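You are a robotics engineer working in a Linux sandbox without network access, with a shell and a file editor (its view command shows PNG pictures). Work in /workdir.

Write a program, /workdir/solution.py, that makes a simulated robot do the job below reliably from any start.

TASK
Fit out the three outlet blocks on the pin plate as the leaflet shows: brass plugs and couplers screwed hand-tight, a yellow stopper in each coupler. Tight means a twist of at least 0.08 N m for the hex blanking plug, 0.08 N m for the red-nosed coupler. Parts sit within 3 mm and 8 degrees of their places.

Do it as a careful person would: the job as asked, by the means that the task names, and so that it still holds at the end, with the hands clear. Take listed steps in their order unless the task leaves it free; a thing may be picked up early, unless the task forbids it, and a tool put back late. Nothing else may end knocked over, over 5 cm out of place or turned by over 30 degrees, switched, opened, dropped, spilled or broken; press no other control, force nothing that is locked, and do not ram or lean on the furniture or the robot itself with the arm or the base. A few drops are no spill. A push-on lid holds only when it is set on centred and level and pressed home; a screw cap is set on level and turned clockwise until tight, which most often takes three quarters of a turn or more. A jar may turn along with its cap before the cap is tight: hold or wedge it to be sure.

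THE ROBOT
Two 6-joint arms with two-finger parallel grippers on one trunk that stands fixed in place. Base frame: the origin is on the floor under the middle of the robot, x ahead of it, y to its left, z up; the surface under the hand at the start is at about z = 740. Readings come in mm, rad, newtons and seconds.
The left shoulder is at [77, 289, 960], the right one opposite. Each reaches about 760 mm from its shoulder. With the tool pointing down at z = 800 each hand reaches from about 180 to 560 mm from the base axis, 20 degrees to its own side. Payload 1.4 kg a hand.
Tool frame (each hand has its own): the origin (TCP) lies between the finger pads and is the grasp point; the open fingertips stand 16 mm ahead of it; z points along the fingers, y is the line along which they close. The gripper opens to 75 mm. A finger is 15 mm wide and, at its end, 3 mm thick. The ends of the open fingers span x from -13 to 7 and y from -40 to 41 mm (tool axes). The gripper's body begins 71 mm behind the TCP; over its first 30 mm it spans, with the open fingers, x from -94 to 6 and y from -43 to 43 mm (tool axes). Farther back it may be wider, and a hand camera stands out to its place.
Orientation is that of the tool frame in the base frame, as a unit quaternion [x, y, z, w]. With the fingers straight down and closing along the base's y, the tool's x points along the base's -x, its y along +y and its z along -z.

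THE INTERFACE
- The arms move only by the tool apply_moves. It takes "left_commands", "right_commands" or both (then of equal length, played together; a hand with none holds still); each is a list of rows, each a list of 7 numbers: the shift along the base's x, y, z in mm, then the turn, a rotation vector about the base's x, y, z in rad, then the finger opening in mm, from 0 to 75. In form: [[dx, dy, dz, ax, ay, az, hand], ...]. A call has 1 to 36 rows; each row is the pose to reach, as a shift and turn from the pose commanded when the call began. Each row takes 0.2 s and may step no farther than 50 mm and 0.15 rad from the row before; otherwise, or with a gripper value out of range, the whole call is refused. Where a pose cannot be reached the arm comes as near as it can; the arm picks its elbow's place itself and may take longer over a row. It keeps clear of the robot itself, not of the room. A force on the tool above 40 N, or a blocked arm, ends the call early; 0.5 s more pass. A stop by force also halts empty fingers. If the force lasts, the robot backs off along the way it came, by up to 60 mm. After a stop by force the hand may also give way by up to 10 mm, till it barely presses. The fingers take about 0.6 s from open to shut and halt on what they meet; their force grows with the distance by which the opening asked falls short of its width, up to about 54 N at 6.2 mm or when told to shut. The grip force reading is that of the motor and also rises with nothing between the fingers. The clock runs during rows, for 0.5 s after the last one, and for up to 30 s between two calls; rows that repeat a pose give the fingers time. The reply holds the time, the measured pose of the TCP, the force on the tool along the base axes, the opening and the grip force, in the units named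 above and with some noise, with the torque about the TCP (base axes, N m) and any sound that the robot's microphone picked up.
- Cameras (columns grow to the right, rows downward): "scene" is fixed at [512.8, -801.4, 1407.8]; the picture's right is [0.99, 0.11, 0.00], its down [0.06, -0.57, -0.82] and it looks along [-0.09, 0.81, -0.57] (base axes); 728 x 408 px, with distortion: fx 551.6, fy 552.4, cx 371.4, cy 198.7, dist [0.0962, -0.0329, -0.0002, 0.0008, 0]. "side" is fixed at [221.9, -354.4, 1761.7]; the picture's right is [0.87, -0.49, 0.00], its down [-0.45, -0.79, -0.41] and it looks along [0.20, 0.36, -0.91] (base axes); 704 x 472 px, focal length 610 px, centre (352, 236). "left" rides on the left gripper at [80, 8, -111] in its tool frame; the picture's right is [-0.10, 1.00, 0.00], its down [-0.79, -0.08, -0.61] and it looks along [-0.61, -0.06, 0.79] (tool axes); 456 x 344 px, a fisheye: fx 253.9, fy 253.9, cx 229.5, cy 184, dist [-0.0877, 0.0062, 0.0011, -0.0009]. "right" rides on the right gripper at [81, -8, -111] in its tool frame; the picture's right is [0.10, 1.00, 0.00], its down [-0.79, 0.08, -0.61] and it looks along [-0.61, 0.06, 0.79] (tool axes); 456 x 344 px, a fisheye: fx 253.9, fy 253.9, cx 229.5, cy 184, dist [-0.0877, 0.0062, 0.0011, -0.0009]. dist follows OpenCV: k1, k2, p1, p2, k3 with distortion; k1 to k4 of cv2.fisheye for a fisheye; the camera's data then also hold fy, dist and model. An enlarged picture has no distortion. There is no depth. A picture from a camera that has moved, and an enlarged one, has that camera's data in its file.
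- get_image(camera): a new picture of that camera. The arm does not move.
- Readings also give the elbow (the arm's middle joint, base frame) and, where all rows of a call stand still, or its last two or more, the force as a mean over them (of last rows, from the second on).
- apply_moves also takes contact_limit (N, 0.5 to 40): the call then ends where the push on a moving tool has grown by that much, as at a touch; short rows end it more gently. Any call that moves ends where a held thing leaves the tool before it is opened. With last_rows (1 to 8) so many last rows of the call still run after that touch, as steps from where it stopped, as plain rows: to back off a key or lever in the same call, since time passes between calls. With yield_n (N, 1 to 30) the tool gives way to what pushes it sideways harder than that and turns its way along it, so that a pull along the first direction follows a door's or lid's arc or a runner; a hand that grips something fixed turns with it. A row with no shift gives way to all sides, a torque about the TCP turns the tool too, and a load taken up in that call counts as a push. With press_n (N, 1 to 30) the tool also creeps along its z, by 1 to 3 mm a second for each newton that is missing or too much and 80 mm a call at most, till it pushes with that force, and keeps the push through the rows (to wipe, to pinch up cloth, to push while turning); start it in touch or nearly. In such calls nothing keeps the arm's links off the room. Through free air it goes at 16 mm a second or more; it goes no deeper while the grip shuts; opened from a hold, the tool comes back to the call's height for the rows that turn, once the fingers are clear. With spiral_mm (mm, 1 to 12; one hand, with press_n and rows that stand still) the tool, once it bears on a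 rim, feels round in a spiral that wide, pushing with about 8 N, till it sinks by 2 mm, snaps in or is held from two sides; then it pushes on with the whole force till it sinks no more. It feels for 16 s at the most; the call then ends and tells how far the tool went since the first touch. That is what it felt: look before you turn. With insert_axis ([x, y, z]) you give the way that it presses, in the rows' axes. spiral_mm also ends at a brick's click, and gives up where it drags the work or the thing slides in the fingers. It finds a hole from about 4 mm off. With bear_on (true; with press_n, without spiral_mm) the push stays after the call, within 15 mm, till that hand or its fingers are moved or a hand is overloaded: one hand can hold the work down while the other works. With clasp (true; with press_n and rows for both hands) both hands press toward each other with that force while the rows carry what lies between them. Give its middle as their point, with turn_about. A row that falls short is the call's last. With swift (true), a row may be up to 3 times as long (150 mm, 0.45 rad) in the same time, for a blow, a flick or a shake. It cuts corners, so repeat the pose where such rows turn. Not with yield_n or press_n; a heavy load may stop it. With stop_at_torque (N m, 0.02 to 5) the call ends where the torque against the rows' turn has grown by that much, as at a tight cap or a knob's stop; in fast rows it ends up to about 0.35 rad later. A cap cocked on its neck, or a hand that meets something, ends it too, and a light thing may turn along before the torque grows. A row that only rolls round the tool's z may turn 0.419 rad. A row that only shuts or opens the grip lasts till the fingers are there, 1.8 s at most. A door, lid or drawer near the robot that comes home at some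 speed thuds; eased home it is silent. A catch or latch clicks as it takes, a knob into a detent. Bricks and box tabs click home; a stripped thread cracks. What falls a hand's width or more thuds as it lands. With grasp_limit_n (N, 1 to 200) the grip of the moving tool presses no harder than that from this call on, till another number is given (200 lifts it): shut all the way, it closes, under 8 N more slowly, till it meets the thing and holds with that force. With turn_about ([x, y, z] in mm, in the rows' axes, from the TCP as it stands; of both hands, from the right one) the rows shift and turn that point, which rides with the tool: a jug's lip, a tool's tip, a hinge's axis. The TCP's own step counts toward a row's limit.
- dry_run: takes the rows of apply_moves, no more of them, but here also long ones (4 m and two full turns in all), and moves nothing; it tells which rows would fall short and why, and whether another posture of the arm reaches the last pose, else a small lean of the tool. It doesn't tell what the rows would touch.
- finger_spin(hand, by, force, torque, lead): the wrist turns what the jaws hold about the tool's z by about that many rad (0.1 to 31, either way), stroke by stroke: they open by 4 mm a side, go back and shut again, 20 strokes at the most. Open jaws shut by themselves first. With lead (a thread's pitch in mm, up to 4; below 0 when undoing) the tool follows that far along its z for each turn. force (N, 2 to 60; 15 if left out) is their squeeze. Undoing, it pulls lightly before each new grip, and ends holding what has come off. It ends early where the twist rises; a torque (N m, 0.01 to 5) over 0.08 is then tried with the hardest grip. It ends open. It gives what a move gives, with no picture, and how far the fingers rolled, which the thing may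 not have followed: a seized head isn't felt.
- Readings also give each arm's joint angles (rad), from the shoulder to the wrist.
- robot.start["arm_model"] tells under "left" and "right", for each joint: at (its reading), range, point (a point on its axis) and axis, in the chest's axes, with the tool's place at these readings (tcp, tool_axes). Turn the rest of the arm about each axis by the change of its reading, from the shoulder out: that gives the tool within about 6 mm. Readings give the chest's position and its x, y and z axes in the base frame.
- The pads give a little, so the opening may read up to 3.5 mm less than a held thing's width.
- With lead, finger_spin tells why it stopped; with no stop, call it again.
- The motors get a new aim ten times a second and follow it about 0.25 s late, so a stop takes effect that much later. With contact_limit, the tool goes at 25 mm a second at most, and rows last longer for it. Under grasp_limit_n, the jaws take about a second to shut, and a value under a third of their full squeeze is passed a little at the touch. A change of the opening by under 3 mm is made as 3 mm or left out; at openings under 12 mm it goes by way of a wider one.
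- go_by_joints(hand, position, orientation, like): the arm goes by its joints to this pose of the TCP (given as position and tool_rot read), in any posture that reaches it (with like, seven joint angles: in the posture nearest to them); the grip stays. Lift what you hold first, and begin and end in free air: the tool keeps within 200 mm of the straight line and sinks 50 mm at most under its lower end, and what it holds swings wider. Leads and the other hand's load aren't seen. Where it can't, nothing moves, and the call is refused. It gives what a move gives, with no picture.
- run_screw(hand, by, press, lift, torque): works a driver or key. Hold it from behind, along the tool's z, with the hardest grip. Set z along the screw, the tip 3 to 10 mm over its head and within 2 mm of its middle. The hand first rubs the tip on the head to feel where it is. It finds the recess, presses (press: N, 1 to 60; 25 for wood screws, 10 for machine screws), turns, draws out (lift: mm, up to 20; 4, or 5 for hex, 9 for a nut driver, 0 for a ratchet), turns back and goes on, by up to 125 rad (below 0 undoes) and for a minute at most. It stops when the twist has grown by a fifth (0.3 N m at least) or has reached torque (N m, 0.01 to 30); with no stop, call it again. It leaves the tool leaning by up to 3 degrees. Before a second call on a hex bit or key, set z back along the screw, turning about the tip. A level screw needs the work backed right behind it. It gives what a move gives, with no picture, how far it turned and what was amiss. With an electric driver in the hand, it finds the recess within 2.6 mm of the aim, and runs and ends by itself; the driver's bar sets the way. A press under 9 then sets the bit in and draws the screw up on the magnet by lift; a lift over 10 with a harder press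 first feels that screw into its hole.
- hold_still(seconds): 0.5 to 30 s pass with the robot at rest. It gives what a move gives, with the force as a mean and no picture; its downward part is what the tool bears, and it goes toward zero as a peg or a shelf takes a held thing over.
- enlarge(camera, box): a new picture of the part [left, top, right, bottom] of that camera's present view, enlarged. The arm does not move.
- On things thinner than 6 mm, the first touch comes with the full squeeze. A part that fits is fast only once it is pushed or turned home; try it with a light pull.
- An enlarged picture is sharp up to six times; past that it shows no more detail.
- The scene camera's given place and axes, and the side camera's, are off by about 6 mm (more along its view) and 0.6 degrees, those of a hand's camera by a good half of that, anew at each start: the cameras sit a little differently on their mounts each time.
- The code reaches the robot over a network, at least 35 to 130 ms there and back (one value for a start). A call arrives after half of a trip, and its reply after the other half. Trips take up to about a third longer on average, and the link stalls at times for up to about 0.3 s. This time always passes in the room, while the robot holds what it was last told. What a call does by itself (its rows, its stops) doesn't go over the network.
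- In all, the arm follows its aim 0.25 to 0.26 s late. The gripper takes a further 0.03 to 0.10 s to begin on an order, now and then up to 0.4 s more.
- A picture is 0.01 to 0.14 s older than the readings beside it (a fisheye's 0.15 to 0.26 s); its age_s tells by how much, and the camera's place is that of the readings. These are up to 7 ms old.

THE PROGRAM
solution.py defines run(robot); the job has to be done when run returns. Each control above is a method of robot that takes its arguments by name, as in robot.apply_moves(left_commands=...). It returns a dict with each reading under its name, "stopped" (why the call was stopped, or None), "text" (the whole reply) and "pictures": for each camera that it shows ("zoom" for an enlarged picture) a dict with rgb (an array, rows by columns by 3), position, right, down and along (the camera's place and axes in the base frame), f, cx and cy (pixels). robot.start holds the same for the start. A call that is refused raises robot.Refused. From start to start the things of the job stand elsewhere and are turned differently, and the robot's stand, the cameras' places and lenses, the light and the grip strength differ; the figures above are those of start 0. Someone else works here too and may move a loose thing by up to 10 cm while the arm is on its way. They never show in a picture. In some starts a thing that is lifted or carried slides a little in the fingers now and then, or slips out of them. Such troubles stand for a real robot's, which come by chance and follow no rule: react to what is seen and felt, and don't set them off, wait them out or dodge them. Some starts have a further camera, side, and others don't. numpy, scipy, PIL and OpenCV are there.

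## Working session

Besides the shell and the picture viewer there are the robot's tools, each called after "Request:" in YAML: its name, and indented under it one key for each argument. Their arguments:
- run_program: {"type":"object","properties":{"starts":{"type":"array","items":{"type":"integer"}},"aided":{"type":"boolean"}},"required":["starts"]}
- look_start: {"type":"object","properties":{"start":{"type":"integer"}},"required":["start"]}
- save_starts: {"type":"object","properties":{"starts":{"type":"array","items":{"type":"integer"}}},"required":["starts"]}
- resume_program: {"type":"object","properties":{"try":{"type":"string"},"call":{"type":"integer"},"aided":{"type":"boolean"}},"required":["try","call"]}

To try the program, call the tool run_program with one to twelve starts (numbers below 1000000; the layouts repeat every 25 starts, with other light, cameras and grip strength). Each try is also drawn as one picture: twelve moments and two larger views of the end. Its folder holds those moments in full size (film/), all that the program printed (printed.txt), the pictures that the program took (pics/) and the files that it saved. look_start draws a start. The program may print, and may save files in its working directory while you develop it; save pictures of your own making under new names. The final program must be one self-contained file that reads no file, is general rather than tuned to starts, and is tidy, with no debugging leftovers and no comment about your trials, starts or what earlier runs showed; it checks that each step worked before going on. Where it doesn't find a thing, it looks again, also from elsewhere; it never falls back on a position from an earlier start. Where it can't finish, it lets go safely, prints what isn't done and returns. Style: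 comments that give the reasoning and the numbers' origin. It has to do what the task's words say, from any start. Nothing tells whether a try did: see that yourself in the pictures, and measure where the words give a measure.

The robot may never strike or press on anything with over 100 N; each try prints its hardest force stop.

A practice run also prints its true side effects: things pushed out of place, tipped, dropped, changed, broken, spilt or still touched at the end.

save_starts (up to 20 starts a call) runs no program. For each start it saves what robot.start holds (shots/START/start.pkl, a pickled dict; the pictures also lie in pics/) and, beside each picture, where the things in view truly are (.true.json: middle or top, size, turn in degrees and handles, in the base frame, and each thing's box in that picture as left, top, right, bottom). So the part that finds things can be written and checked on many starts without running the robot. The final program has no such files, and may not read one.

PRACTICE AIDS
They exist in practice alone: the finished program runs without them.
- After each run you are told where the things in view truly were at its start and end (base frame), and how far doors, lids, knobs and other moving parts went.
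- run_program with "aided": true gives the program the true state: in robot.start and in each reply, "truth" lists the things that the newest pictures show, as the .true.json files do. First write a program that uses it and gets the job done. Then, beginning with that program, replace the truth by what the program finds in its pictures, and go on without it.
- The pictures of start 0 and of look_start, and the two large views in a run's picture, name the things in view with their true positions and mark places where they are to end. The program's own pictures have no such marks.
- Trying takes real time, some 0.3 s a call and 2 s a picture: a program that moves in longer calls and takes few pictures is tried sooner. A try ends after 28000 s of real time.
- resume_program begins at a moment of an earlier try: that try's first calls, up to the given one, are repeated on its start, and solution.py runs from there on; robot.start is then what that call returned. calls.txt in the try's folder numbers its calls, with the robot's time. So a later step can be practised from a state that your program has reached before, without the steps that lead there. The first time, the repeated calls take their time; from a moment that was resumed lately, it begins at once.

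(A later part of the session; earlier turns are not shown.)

```bash
cd /workdir && grep -e have -e leaflet -e "true board" runs/026_start30/log.txt | sed -e 's/  */ /g' | cut -c1-150; grep -n -e "SLOT" -e TROUBLE -e " pick " runs/026_start30/log.txt | sed -e 's/  */ /g' | cut -c1-170 | head -40
```

```text
 0 true board [445. 135. 0.]
 51 leaflet 40.25 [234. -20. 740.] -6.00
 51 have 0.50 coupler at [-134.7 -240.1 760.7] tilt 89 dir -68 | true coupler off [-0.7 -1.1 -1.3] yaw 23 tilt 91
 51 have 0.75 stopper at [-41.1 -58.2 761.4] tilt 2 dir 3 | true stopper off [-0.1 0.8 0.4] yaw 108 tilt 0
 51 have 0.78 stopper at [ -90.7 -137.2 761.8] tilt 1 dir -5 | true stopper off [-0.7 -0.2 0.8] yaw -103 tilt 0
 51 have 0.37 plug at [ -0.5 -175.1 763.8] tilt 1 dir 30 | true plug off [-0.5 -0.1 0.8] yaw -90 tilt 0
 51 have 0.74 stopper at [ -85.8 -285.5 761.8] tilt 1 dir -2 | true stopper off [-0.8 -0.5 0.8] yaw -90 tilt 0
 51 have 0.55 coupler at [ 174. -236.5 749.8] tilt 92 dir 118 | true coupler off [ 1. -0.5 -0.2] yaw -151 tilt 91
 51 have 0.57 coupler at [ 150.1 -105.7 761.2] tilt 91 dir -64 | true coupler off [ 2.1 0.3 -0.8] yaw 25 tilt 90
 51 have 0.49 plug at [ 181.8 -306.1 749.6] tilt 89 dir -7 | true plug off [ 0.8 -1.1 0.6] yaw -97 tilt 90
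 51 have 0.74 block at [ 72.3 199.8 766.4] tilt 1 dir 0 | true block off [-0.7 -0.2 1.4] yaw 0 tilt 0
 51 have 0.36 stopper at [-12.5 113.3 772.1] tilt 85 dir 0 | true block off [117.5 -29.7 7.1] yaw 21 tilt 0
 51 have 0.83 block at [ 73.1 286.4 764.7] tilt 1 dir -0 | true block off [ 0.1 -0.6 -0.3] yaw 0 tilt 0
 51 have 0.55 block at [-132.1 142.9 763.2] tilt 1 dir 21 | true block off [-2.1 -0.1 -1.8] yaw 21 tilt 0
 51 have 0.28 plug at [182.5 -62.8 751.4] tilt 1 dir 33 | true plug off [0.5 3.2 0.4] yaw 33 tilt 0
82: 51 SLOT 0 the block of the left outlet
83: 51 pick left cost 0.26 block at [ 72.3 199.8 766.4] tilt 1 dir 0 | true block off [-0.7 -0.2 1.4] yaw 0 tilt 0 yaw 0 lean 10 cant 0 pinch [-3. 0. 11.] axis [-0.2 0. -
119: 92 SLOT 1 the block of the middle outlet
120: 92 pick left cost 0.36 block at [ 73.1 286.4 764.7] tilt 1 dir -0 | true block off [ 0.1 -0.6 -0.3] yaw 0 tilt 0 yaw -0 lean 10 cant -0 pinch [-3. 0. 11.] axis [-0.2
156: 130 SLOT 2 the block of the right outlet
157: 130 pick left cost 0.65 block at [-132.1 142.9 763.2] tilt 1 dir 21 | true block off [-2.1 -0.1 -1.8] yaw 21 tilt 0 yaw 21 lean 15 cant -0 pinch [-3. 0. 11.] axis [-
193: 169 SLOT 3 the plug of the left outlet
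194: 169 pick left cost 0.33 plug at [ -0.5 -175.1 763.8] tilt 1 dir 30 | true plug off [-0.5 -0.1 0.8] yaw -90 tilt 0 yaw -60 lean 15 cant 0 pinch [-0. 0. 17.9] axis [-0
239: 334 SLOT 4 the plug of the middle outlet
240: 334 pick left cost 5.71 plug at [182.5 -62.8 751.4] tilt 1 dir 33 | true plug off [0.5 3.2 0.4] yaw 33 tilt 0 yaw -72 lean 50 cant 0 pinch [ 0. 0. 17.1] axis [-0.8 0
245: 343 pick right cost 39.43 plug at [173.4 -91.7 752.9] tilt 0 dir 32 | true plug off [ -8.6 -25.7 1.9] yaw 33 tilt 0 yaw 32 lean 45 cant -0 pinch [-0. 0. 17.3] axis [
252: 356 pick left cost 5.26 plug at [183.2 -65.8 751.1] tilt 1 dir 33 | true plug off [1.2 0.2 0.1] yaw 33 tilt 0 yaw -12 lean 35 cant 0 pinch [ 0. -0. 17.5] axis [-0.6 
264: 370 TROUBLE a plug is no longer where it was
266: 376 pick right cost 8.98 plug at [ 157.8 -311.9 762.3] tilt 88 dir -6 | true plug off [-23.2 -6.9 13.3] yaw -97 tilt 90 yaw -6 lean 47 cant 15 pinch [ 0. 0. 13.7] ax
273: 388 pick right cost 2570.55 plug at [ 186.3 -305.5 750.6] tilt 89 dir -7 | true plug off [ 5.3 -0.5 1.6] yaw -97 tilt 90 yaw -7 lean 31 cant -0 pinch [ 0. 0. 14.3] a
279: 391 TROUBLE there is no room to grip a plug
281: 394 pick right cost 15.38 plug at [178.2 -86.2 752.6] tilt 5 dir 30 | true plug off [ -3.8 -20.2 1.6] yaw 33 tilt 0 yaw 29 lean 45 cant -0 pinch [-0. 0. 17.3] axis [
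286: 398 TROUBLE a plug is no longer where it was
289: 401 pick right cost 1924.59 plug at [ 182.7 -306.1 751.5] tilt 89 dir -7 | true plug off [ 1.7 -1.1 2.5] yaw -97 tilt 90 yaw -7 lean 31 cant -0 pinch [ 0. 0. 14.3] a
294: 403 TROUBLE a place to be looked at is out of view
296: 404 pick right cost 1924.59 plug at [ 182.7 -306.1 751.5] tilt 89 dir -7 | true plug off [ 1.7 -1.1 2.5] yaw -97 tilt 90 yaw -7 lean 31 cant -0 pinch [ 0. 0. 14.3] a
301: 407 TROUBLE a place to be looked at is out of view
303: 408 pick right cost 1924.59 plug at [ 182.7 -306.1 751.5] tilt 89 dir -7 | true plug off [ 1.7 -1.1 2.5] yaw -97 tilt 90 yaw -7 lean 31 cant -0 pinch [ 0. 0. 14.3] a
308: 410 TROUBLE a place to be looked at is out of view
310: 411 pick right cost 1924.59 plug at [ 182.7 -306.1 751.5] tilt 89 dir -7 | true plug off [ 1.7 -1.1 2.5] yaw -97 tilt 90 yaw -7 lean 31 cant -0 pinch [ 0. 0. 14.3] a
315: 413 TROUBLE a place to be looked at is out of view
317: 414 pick right cost 1924.59 plug at [ 182.7 -306.1 751.5] tilt 89 dir -7 | true plug off [ 1.7 -1.1 2.5] yaw -97 tilt 90 yaw -7 lean 31 cant -0 pinch [ 0. 0. 14.3] a
322: 417 TROUBLE a place to be looked at is out of view
324: 418 pick right cost 1924.59 plug at [ 182.7 -306.1 751.5] tilt 89 dir -7 | true plug off [ 1.7 -1.1 2.5] yaw -97 tilt 90 yaw -7 lean 31 cant -0 pinch [ 0. 0. 14.3] a
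329: 420 TROUBLE a place to be looked at is out of view
331: 421 pick right cost 1924.58 plug at [ 182.7 -306.1 751.5] tilt 89 dir -7 | true plug off [ 1.7 -1.1 2.5] yaw -97 tilt 90 yaw -7 lean 31 cant -0 pinch [ 0. 0. 14.3] a
336: 423 TROUBLE a place to be looked at is out of view
338: 424 pick right cost 1924.58 plug at [ 182.7 -306.1 751.5] tilt 89 dir -7 | true plug off [ 1.7 -1.1 2.5] yaw -97 tilt 90 yaw -7 lean 31 cant -0 pinch [ 0. 0. 14.3] a
343: 427 TROUBLE a place to be looked at is out of view
345: 428 pick right cost 1924.59 plug at [ 182.7 -306.1 751.5] tilt 89 dir -7 | true plug off [ 1.7 -1.1 2.5] yaw -97 tilt 90 yaw -7 lean 31 cant -0 pinch [ 0. 0. 14.3] a
350: 430 TROUBLE a place to be looked at is out of view
352: 431 pick right cost 1924.59 plug at [ 182.7 -306.1 751.5] tilt 89 dir -7 | true plug off [ 1.7 -1.1 2.5] yaw -97 tilt 90 yaw -7 lean 31 cant -0 pinch [ 0. 0. 14.3] a
357: 434 TROUBLE a place to be looked at is out of view
359: 435 pick right cost 1924.59 plug at [ 182.7 -306.1 751.5] tilt 89 dir -7 | true plug off [ 1.7 -1.1 2.5] yaw -97 tilt 90 yaw -7 lean 31 cant -0 pinch [ 0. 0. 14.3] a
364: 437 TROUBLE a place to be looked at is out of view
```

```bash
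cd /workdir && (timeout 560 python3 dev/p1.py q $(seq 0 12) > /tmp/pa.txt 2>&1 & timeout 560 python3 dev/p1.py q $(seq 13 24) > /tmp/pb.txt 2>&1; wait; cat /tmp/pa.txt /tmp/pb.txt | sed -e 's/  */ /g' | cut -c1-200)
```

```text
0 [395. 35.] b0/1 b0/1 b1/1 p1/1 p0/1 p0/1 c3/2 c7/3 c7/3 s1/1 s1/1 s1/1
1 [395. 135.] b0/1 b0/1 b0/1 p0/1 p0/1 p1/1 c4/2 c5/2 c8/3 s0/1 s0/1 s1/1
2 [395. 85.] b0/1 b0/1 b3/2 p0/1 p1/1 p5/2 c1/1 c7/3 c8/3 s0/1 s0/1 s1/1
3 [395. -65.] b0/1 b1/1 b3/2 p0/1 p0/1 p0/1 c5/2 c7/3 c8/3 s1/1 s1/1 s1/1
4 [445. -65.] b0/1 b2/1 b3/2 p1/1 p0/1 p0/1 c5/2 c8/3 c8/3 s1/1 s1/1 s2/1
5 [445. 135.] b0/1 b0/1 b0/1 p0/1 p7/2 p8/3 c5/2 c7/3 c9/3 s0/1 s1/1 s1/1
 14.8 coupler at [137. -39. 762.] tilt 91 dir -155 l[25 16 cant -15]->[-112 299][90 15] l[-90 -25]->[ -42 -188][-15 65] r[75 35]->SLOT[90 35]
6 [445. 85.] b0/1 b0/1 b1/1 p3/1 p4/2 p2/1 c7/3 c8/3 c15/3 s0/1 s1/1 s1/1
7 [395. -15.] b0/1 b1/1 b1/1 p0/1 p0/1 p8/3 c3/2 c7/2 c7/3 s0/1 s1/1 s0/1
8 [345. 85.] b0/1 b0/1 b3/2 p0/1 p0/1 p0/1 c4/2 c7/3 c7/3 s0/1 s0/1 s0/1
9 [445. 35.] b0/1 b0/1 b0/1 p3/1 p1/1 p1/1 c5/2 c5/2 c8/3 s0/1 s1/1 s1/1
 21.4 coupler at [186. -47. 749.] tilt 89 dir -156 l[24 19 cant -15]->[-43 252][-60 20] l[120 -25]->[ -42 -188][-15 65] l[-45 15]->SLOT[45 15]
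 31.1 coupler at [185. -98. 749.] tilt 89 dir 170 HOPELESS
10 [445. 135.] b0/1 b0/1 b2/1 p2/1 p3/2 p8/3 c8/3 c21/3 c31/1 s0/1 s0/1 s1/1
11 [445. 85.] b0/1 b0/1 b1/1 p1/1 p2/1 p1/1 c7/3 c8/3 c10/3 s0/1 s1/1 s1/1
12 [395. -65.] b0/1 b1/1 b3/2 p0/1 p1/1 p5/1 c4/2 c7/3 c7/3 s1/1 s0/1 s0/1
13 [395. 85.] b0/1 b0/1 b0/1 p0/1 p8/2 p8/3 c4/2 c4/2 c5/2 s0/1 s0/1 s1/1
14 [445. 85.] b0/1 b0/1 b1/1 p1/1 p3/2 p1/1 c3/1 c8/3 c6/2 s0/1 s1/1 s1/1
15 [395. 35.] b0/1 b0/1 b2/1 p1/1 p0/1 p0/1 c4/2 c7/3 c11/3 s0/1 s1/1 s1/1
 6477.8 block at [-155. 167. 764.] tilt 19 dir 104 HOPELESS
16 [345. -15.] b0/1 b0/1 b6478/1 p0/1 p0/1 p8/3 c1/1 c7/3 c7/3 s0/1 s0/1 s3/2
17 [395. -65.] b0/1 b0/1 b3/2 p0/1 p1/1 p1/1 c7/3 c7/3 c7/3 s1/1 s1/1 s7/3
 15.2 coupler at [128. -12. 762.] tilt 91 dir -118 l[62 -4 cant -15]->[-112 137][-90 -5] l[90 -25]->[ -42 -188][-30 65] r[75 35]->SLOT[90 35]
18 [445. 85.] b0/1 b0/1 b3/2 p0/1 p3/2 p7/3 c8/3 c12/3 c15/3 s0/1 s2/1 s5/2
 54.9 coupler at [-163. -296. 757.] tilt 107 dir -53 HOPELESS
19 [345. 35.] b0/1 b0/1 b0/1 p1/1 p0/1 p1/1 c8/3 c6/2 c55/1 s0/1 s1/1 s0/1
20 [345. 35.] b0/1 b0/1 b3/2 p1/1 p0/1 p0/1 c4/2 c7/3 c7/3 s0/1 s1/1 s0/1
21 [395. -65.] b0/1 b1/1 b3/2 p0/1 p0/1 p2/1 c5/2 c5/2 c7/3 s1/1 s0/1 s1/1
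22 [345. 35.] b0/1 b0/1 b6/1 p1/1 p1/1 p8/3 c4/2 c7/3 c7/3 s0/1 s1/1 s0/1
23 [395. 85.] b0/1 b0/1 b0/1 p1/1 p1/1 p0/1 c7/3 c8/3 c9/3 s0/1 s1/1 s1/1
24 [345. -15.] b0/1 b0/1 b3/2 p0/1 p0/1 p0/1 c1/1 c7/3 c11/3 s0/1 s0/1 s0/1
```

```bash
cd /workdir && awk '$1+0>=334 && $1+0<=392' runs/026_start30/log.txt | sed -e 's/  */ /g' -e 's/\[ /[/g' -e 's/ \]/]/g' | cut -c1-170; python3 dev/kv.py 026_start30 340 392 locate
```

```text
 334 locate left True 527 0.94 surprise 4.31 moved [-1.1 -1.8 0.2]
 334 fitted 0.30 plug at [29.8 85. 793.] tilt 0 dir 150 | true plug off [-0.2 -1. 1.] yaw 28 tilt 0
 334 checkpoint slot4 after call 236
 334 SLOT 4 the plug of the middle outlet
 334 pick left cost 5.71 plug at [182.5 -62.8 751.4] tilt 1 dir 33 | true plug off [0.5 3.2 0.4] yaw 33 tilt 0 yaw -72 lean 50 cant 0 pinch [0. 0. 17.1] axis [-0.8 0. -0.
 334 travel left [0. 0. 0.] 0.00
 343 swept left q [14. 73. 32. 46. 49. -50.] short [-0.1 0.4 -1.2 1.1 0.1 0.4] t 343.30
 343 locate left False 38 0.10 surprise 1.37 moved [0. 0. 0.]
 343 again [0.2, 0.07] plug at [173.4 -91.7 752.9] tilt 0 dir 32 | true plug off [-8.6 -25.7 1.9] yaw 33 tilt 0 moved [-9. -28.9 1.5]
 343 pick right cost 39.43 plug at [173.4 -91.7 752.9] tilt 0 dir 32 | true plug off [-8.6 -25.7 1.9] yaw 33 tilt 0 yaw 32 lean 45 cant -0 pinch [-0. 0. 17.3] axis [-0.7 
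 343 travel left [0. 0. 0.] 0.00
 349 swept left q [-33. 2. 98. 81. 90. -33.] short [0.3 -0.2 0.5 -0.6 0. -0.1] t 349.90
 349 travel right [0. 0. 0.] 0.00
 356 swept right q [30. 68. 42. 27. 87. 2.] short [0.5 -1.3 2.6 -1. 0.7 0.1] t 356.80
 356 locate right True 258 0.72 surprise 3.95 moved [0.8 -2.9 -3.3]
 356 again [0.37, 0.37] plug at [183.2 -65.8 751.1] tilt 1 dir 33 | true plug off [1.2 0.2 0.1] yaw 33 tilt 0 moved [9.7 25.8 -1.9]
 356 pick left cost 5.26 plug at [183.2 -65.8 751.1] tilt 1 dir 33 | true plug off [1.2 0.2 0.1] yaw 33 tilt 0 yaw -12 lean 35 cant 0 pinch [0. -0. 17.5] axis [-0.6 0. -0
 356 travel right [0. 0. 0.] 0.00
 364 swept right q [-32. 2. 98. 80. 90. -32.] short [-0.3 -0.2 0.3 0.4 0.4 -0.4] t 364.20
 364 travel left [0. 0. 0.] 0.00
 370 swept left q [23. 72. 28. 49. 96. 6.] short [0.3 -1.1 1.6 -0.8 0. 0.] t 370.30
 370 locate left False 4 0.05 surprise 2.08 moved [0. 0. 0.]
 370 again [0.06, 0.09] plug at [197.1 -71. 752.9] tilt 0 dir -1 | true plug off [15.1 -5. 1.9] yaw 33 tilt 0 moved [13.9 -5.1 1.9]
 370 scan 0.23 plug at [141.9 -229.4 762.] tilt 92 dir -90 | true coupler off [-31.1 6.6 12.] yaw -151 tilt 91
 370 scan 0.42 coupler at [153.6 -248.5 760.1] tilt 93 dir 117 | true coupler off [-19.4 -12.5 10.1] yaw -151 tilt 91
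 370 scan 0.43 plug at [157.8 -311.9 762.3] tilt 88 dir -6 | true plug off [-23.2 -6.9 13.3] yaw -97 tilt 90
 370 scan 0.59 coupler at [154.3 -250.4 758.5] tilt 89 dir 117 | true coupler off [-18.7 -14.4 8.5] yaw -151 tilt 91
 370 scan 0.25 plug at [178.2 -86.2 752.6] tilt 5 dir 30 | true plug off [-3.8 -20.2 1.6] yaw 33 tilt 0
 370 TROUBLE a plug is no longer where it was
 376 search over, missing [] deck [165. -196.1 826.9 158.8 203.8 825.3]
 376 pick right cost 8.98 plug at [157.8 -311.9 762.3] tilt 88 dir -6 | true plug off [-23.2 -6.9 13.3] yaw -97 tilt 90 yaw -6 lean 47 cant 15 pinch [0. 0. 13.7] axis [-0
 376 travel left [0. 0. 0.] 0.00
 383 swept left q [-33. 1. 98. 80. 90. -33.] short [0.2 0.2 0.4 -0.5 0.1 0.] t 383.40
 383 travel right [0. 0. 30.] 0.20
 388 swept right q [9. 39. 99. -6. 90. 24.] short [0.2 -0.5 0.5 0.4 -0.3 -0.] t 388.70
 388 locate right False 38 1.00 surprise 1.85 moved [0. 0. 0.]
 388 again [0.42, 0.42] plug at [186.3 -305.5 750.6] tilt 89 dir -7 | true plug off [5.3 -0.5 1.6] yaw -97 tilt 90 moved [28.5 6.4 -11.7]
 388 pick right cost 2570.55 plug at [186.3 -305.5 750.6] tilt 89 dir -7 | true plug off [5.3 -0.5 1.6] yaw -97 tilt 90 yaw -7 lean 31 cant -0 pinch [0. 0. 14.3] axis [-0
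 388 travel right [0. 0. 0.] 0.00
 391 swept right q [14. 65. 42. 46. 99. 21.] short [0.2 -1.1 2.3 -0.8 -0.1 0.] t 391.50
 391 locate right False 28 1.00 surprise 1.27 moved [0. 0. 0.]
 391 again [0.48, 0.48] plug at [182.7 -306.1 751.5] tilt 89 dir -7 | true plug off [1.7 -1.1 2.5] yaw -97 tilt 90 moved [-3.6 -0.6 0.9]
 391 take cost 1924.59 yaw -7 lean 31 cant -0 pinch [0. 0. 14.3] axis [-0.9 0. 0.5]
 391 TROUBLE there is no room to grip a plug
5 [('locate', 343), ('locate', 356), ('locate', 370), ('locate', 388), ('locate', 391)]
```

View /tmp/kv.png

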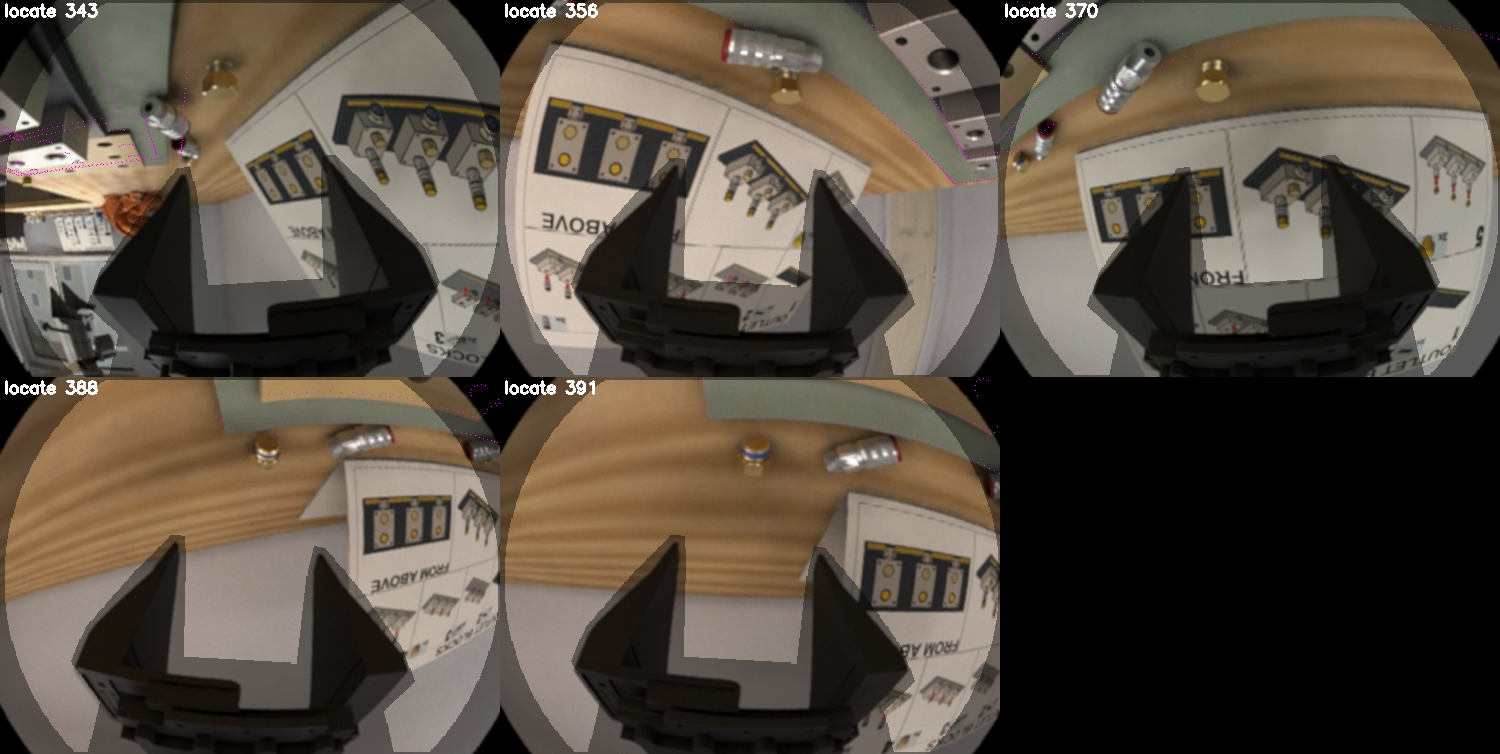

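```bash
cd /workdir && cat dev/s3.py; ls runs | tail -8; for r in $(ls -d runs/027*); do echo $r; sed -e 's/  */ /g' -e 's/\[ /[/g' -e 's/ \]/]/g' $r/log.txt | grep -v -e travel -e swept | tail -24 | cut -c1-200; done | head -60
```

```text
def work(self):
    self.get_bearings()
    rng = np.random.default_rng(1)
    relief = Relief(self.scene)
    for arm in self.arms[::-1]:
        Q = []
        while len(Q) < 45:
            R = tool_turn(rng.uniform(-100, 100) * DEG, rng.uniform(-50, 60) * DEG, rng.uniform(-20, 20) * DEG)
            T = placed(R, arm.mount[:3, 3] + rng.uniform(170, 260) * rot(-10 * DEG * Y)[:, 2], np.r_[rng.uniform(-40, 110), rng.uniform(-240, 150), 760])
            q = arm.joints_for(T)
            if joint_room(q) > 0.04 and T[2, 3] > 835 and relief.danger(T[None], hand_points(OPEN, OPEN) + [0, 0, 0, 25])[0] < 0.1: Q.append(q)
        while Q:
            q = Q.pop(int(np.argmin([np.abs(q - arm.q).max() for q in Q])))
            self.travel(arm, q)
            arm.shaken()
            self.look()
    raise Trouble('enough')
Job.work = work
025_start30
025_start35
026_start25
026_start30
026_start35
027_start25
027_start27
027_start30
runs/027_start25
 223 locate left True 235 0.88 surprise 1.22 moved [-1.6 -1.9 -1.]
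 225 locate left True 402 0.88 surprise 0.78 moved [0.7 0.2 -0.7]
 228 locate left True 212 0.81 surprise 0.83 moved [-0.8 2. -0.2]
 230 locate left True 268 0.81 surprise 0.63 moved [-0.8 0.5 -1.]
 233 locate left True 431 0.89 surprise 1.30 moved [-3. -0.3 -0.6]
 236 locate left True 361 0.78 surprise 0.41 moved [0.3 0.5 -0.4]
 240 locate left True 150 0.82 surprise 1.02 moved [0.4 -2.1 -1.]
 243 locate left True 205 0.73 surprise 1.04 moved [1.6 -0.2 -0.4]
 247 locate left True 180 0.91 surprise 1.53 moved [-0.2 -2.8 -1.]
 249 locate left True 213 0.84 surprise 1.92 moved [-1.8 1.9 -1.6]
 252 locate left True 131 0.92 surprise 1.61 moved [0.2 -0.3 -3.2]
 255 locate left True 124 0.92 surprise 0.69 moved [0.3 -0. -1.]
 259 locate left True 261 0.88 surprise 0.54 moved [-0.3 -0.6 -0.1]
 262 locate left True 385 0.81 surprise 0.72 moved [1. 0.9 -0.4]
 265 locate left True 131 0.80 surprise 1.50 moved [-1.3 -2.2 -1.3]
 269 locate left True 468 0.84 surprise 0.65 moved [0.4 0.9 -0.4]
 271 locate left True 317 0.80 surprise 0.71 moved [0.2 1.4 0.4]
 274 locate left True 168 0.69 surprise 1.00 moved [-2.3 -0.2 -1.2]
 277 locate left True 199 0.69 surprise 1.28 moved [-2.4 -0.3 0.5]
 280 locate left True 308 0.70 surprise 1.27 moved [-0. 0.5 -1.6]
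 282 locate left True 426 0.91 surprise 0.65 moved [0.9 0.3 -0.4]
 284 locate left True 380 0.83 surprise 0.94 moved [0.1 2.3 0.1]
 288 locate left True 141 0.78 surprise 0.94 moved [-0.4 1.9 -1.3]
 295 END
runs/027_start27
 206 locate left True 134 0.92 surprise 0.62 moved [-0.2 -1.2 -0.1]
 209 locate left True 206 0.97 surprise 0.25 moved [-0.6 0.1 0.]
 212 locate left True 281 0.79 surprise 1.08 moved [0.8 1.2 -1.6]
 215 locate left True 215 0.78 surprise 0.72 moved [0.8 0.9 0.2]
 218 locate left True 161 0.88 surprise 0.88 moved [0.1 -2. 0.2]
 222 locate left True 398 0.86 surprise 1.08 moved [0.7 1.5 -1.3]
 224 locate left True 285 0.87 surprise 1.18 moved [-1.9 -0.3 -1.1]
 227 locate left True 153 0.82 surprise 1.22 moved [-2.1 0. -2.]
 230 locate left True 413 0.86 surprise 0.57 moved [-0.2 -0.6 -0.3]
 233 locate left True 267 0.88 surprise 1.12 moved [-0.9 -2.6 0.3]
 237 locate left True 278 0.65 surprise 1.28 moved [0.8 3.2 0.5]
 239 locate left True 120 0.50 surprise 1.15 moved [0.2 2.5 -0.1]
 241 locate left True 262 0.63 surprise 0.46 moved [0.8 0.7 -0.1]
 244 locate left True 346 0.70 surprise 0.80 moved [-0.4 -2. 0.3]
 246 locate left True 155 0.73 surprise 1.03 moved [-0.8 -0.3 0.4]
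 249 locate left True 360 0.69 surprise 1.07 moved [-0.5 0.6 1.6]
 251 locate left True 339 0.59 surprise 0.52 moved [0.8 -0.4 0.5]
 253 locate left True 259 0.59 surprise 1.63 moved [1.2 3.1 0.8]
 255 locate left True 258 0.61 surprise 1.72 moved [0.4 3.8 -0.3]
 259 locate left True 329 0.59 surprise 1.04 moved [1.1 -2.1 0.]
 264 locate left True 223 0.74 surprise 1.51 moved [1.5 -1.2 -1.3]
 267 locate left True 338 0.75 surprise 0.74 moved [-1.2 0.2 -1.]
 272 locate left True 317 0.92 surprise 1.20 moved [1. 2. -1.1]
 279 END
runs/027_start30
 199 locate left True 341 0.70 surprise 0.89 moved [-0.8 -1.1 -1.1]
 202 locate left True 342 0.89 surprise 1.65 moved [0.1 -3.5 -2.]
 205 locate left True 353 0.91 surprise 2.02 moved [1.2 -0.2 -3.8]
 207 locate left True 305 0.89 surprise 1.22 moved [0.4 -1.5 -2.3]
 209 locate left True 353 0.85 surprise 1.34 moved [0.6 -1.7 -2.4]
 213 locate left True 162 0.84 surprise 1.87 moved [1. -4.5 -1.3]
 216 locate left True 251 0.94 surprise 1.46 moved [1.9 -0.9 -1.5]
 219 locate left True 396 0.87 surprise 4.08 moved [7.7 2.8 -4.6]
 222 locate left True 301 0.80 surprise 1.13 moved [-0.8 -1.9 -1.4]
```

```bash
cd /workdir && awk '$1+0>=391 && $1+0<=408' runs/026_start30/log.txt | sed -e 's/  */ /g' -e 's/\[ /[/g' -e 's/ \]/]/g' | cut -c1-420 | head -20; cat runs/*/log.txt | grep '!!' | sed -e 's/^ *[0-9]* *//' -e 's/[0-9.]\+/N/g' | cut -c1-200 | sort | uniq -c | sort -rn | head -20
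```

```text
 391 swept right q [14. 65. 42. 46. 99. 21.] short [0.2 -1.1 2.3 -0.8 -0.1 0.] t 391.50
 391 locate right False 28 1.00 surprise 1.27 moved [0. 0. 0.]
 391 again [0.48, 0.48] plug at [182.7 -306.1 751.5] tilt 89 dir -7 | true plug off [1.7 -1.1 2.5] yaw -97 tilt 90 moved [-3.6 -0.6 0.9]
 391 take cost 1924.59 yaw -7 lean 31 cant -0 pinch [0. 0. 14.3] axis [-0.9 0. 0.5]
 391 TROUBLE there is no room to grip a plug
 394 !! None ["right hand out of reach, approached as far as the arm can: row 8 (row 8: the arm can't take that pose from this posture; short by 5.0 mm and 0.0 rad)"]
 394 pick right cost 15.38 plug at [178.2 -86.2 752.6] tilt 5 dir 30 | true plug off [-3.8 -20.2 1.6] yaw 33 tilt 0 yaw 29 lean 45 cant -0 pinch [-0. 0. 17.3] axis [-0.7 0. -0.7]
 394 travel right [0. 0. 0.] 0.00
 398 swept right q [31. 75. 33. 29. 90. 4.] short [0.4 -5.5 4.8 0.2 0.2 0.4] t 398.90
 398 locate right True 176 0.58 surprise 4.03 moved [0.2 -2.2 -2.6]
 398 again [0.08, 0.11] plug at [179.5 -70.2 753.1] tilt 1 dir 20 | true plug off [-2.5 -4.2 2.1] yaw 33 tilt 0 moved [1.2 16. 0.4]
 398 TROUBLE a plug is no longer where it was
 401 !! None ['right hand out of reach, approached as far as the arm can: row 6 (row 6: the arm is stretched; short by 9.0 mm and 0.0 rad)']
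 401 search over, missing [] deck [164.6 -195.5 828. 159. 204.4 826.8]
 401 pick right cost 1924.59 plug at [182.7 -306.1 751.5] tilt 89 dir -7 | true plug off [1.7 -1.1 2.5] yaw -97 tilt 90 yaw -7 lean 31 cant -0 pinch [0. 0. 14.3] axis [-0.9 0. 0.5]
 401 travel right [-40. 0. 70.] 0.09
 403 !! None ['right hand out of reach, approached as far as the arm can: row 1 (row 1: the arm is stretched; short by 12.0 mm and 0.0 rad)']
 403 swept right q [31. 86. 14. 38. 90. 4.] short [-16.9 -24.6 33.9 4.7 9.2 16.9] t 403.70
 403 locate right True 142 0.52 surprise 1.69 moved [0.7 -0.8 -0.1]
 403 TROUBLE a place to be looked at is out of view
     25 !! None ['right hand out of reach, approached as far as the arm can: row N (row N: the arm is stretched; short by N mm and N rad)']
      7 !! stopped in row N (left hand): the torque grew by the amount asked; the commanded pose is now the measured one []
      1 !! stopped in row N (left hand): the held thing left the tool; the commanded pose is now the measured one []
      1 !! None ["right hand out of reach, approached as far as the arm can: row N (row N: the arm can't take that pose from this posture; short by N mm and N rad)"]
```

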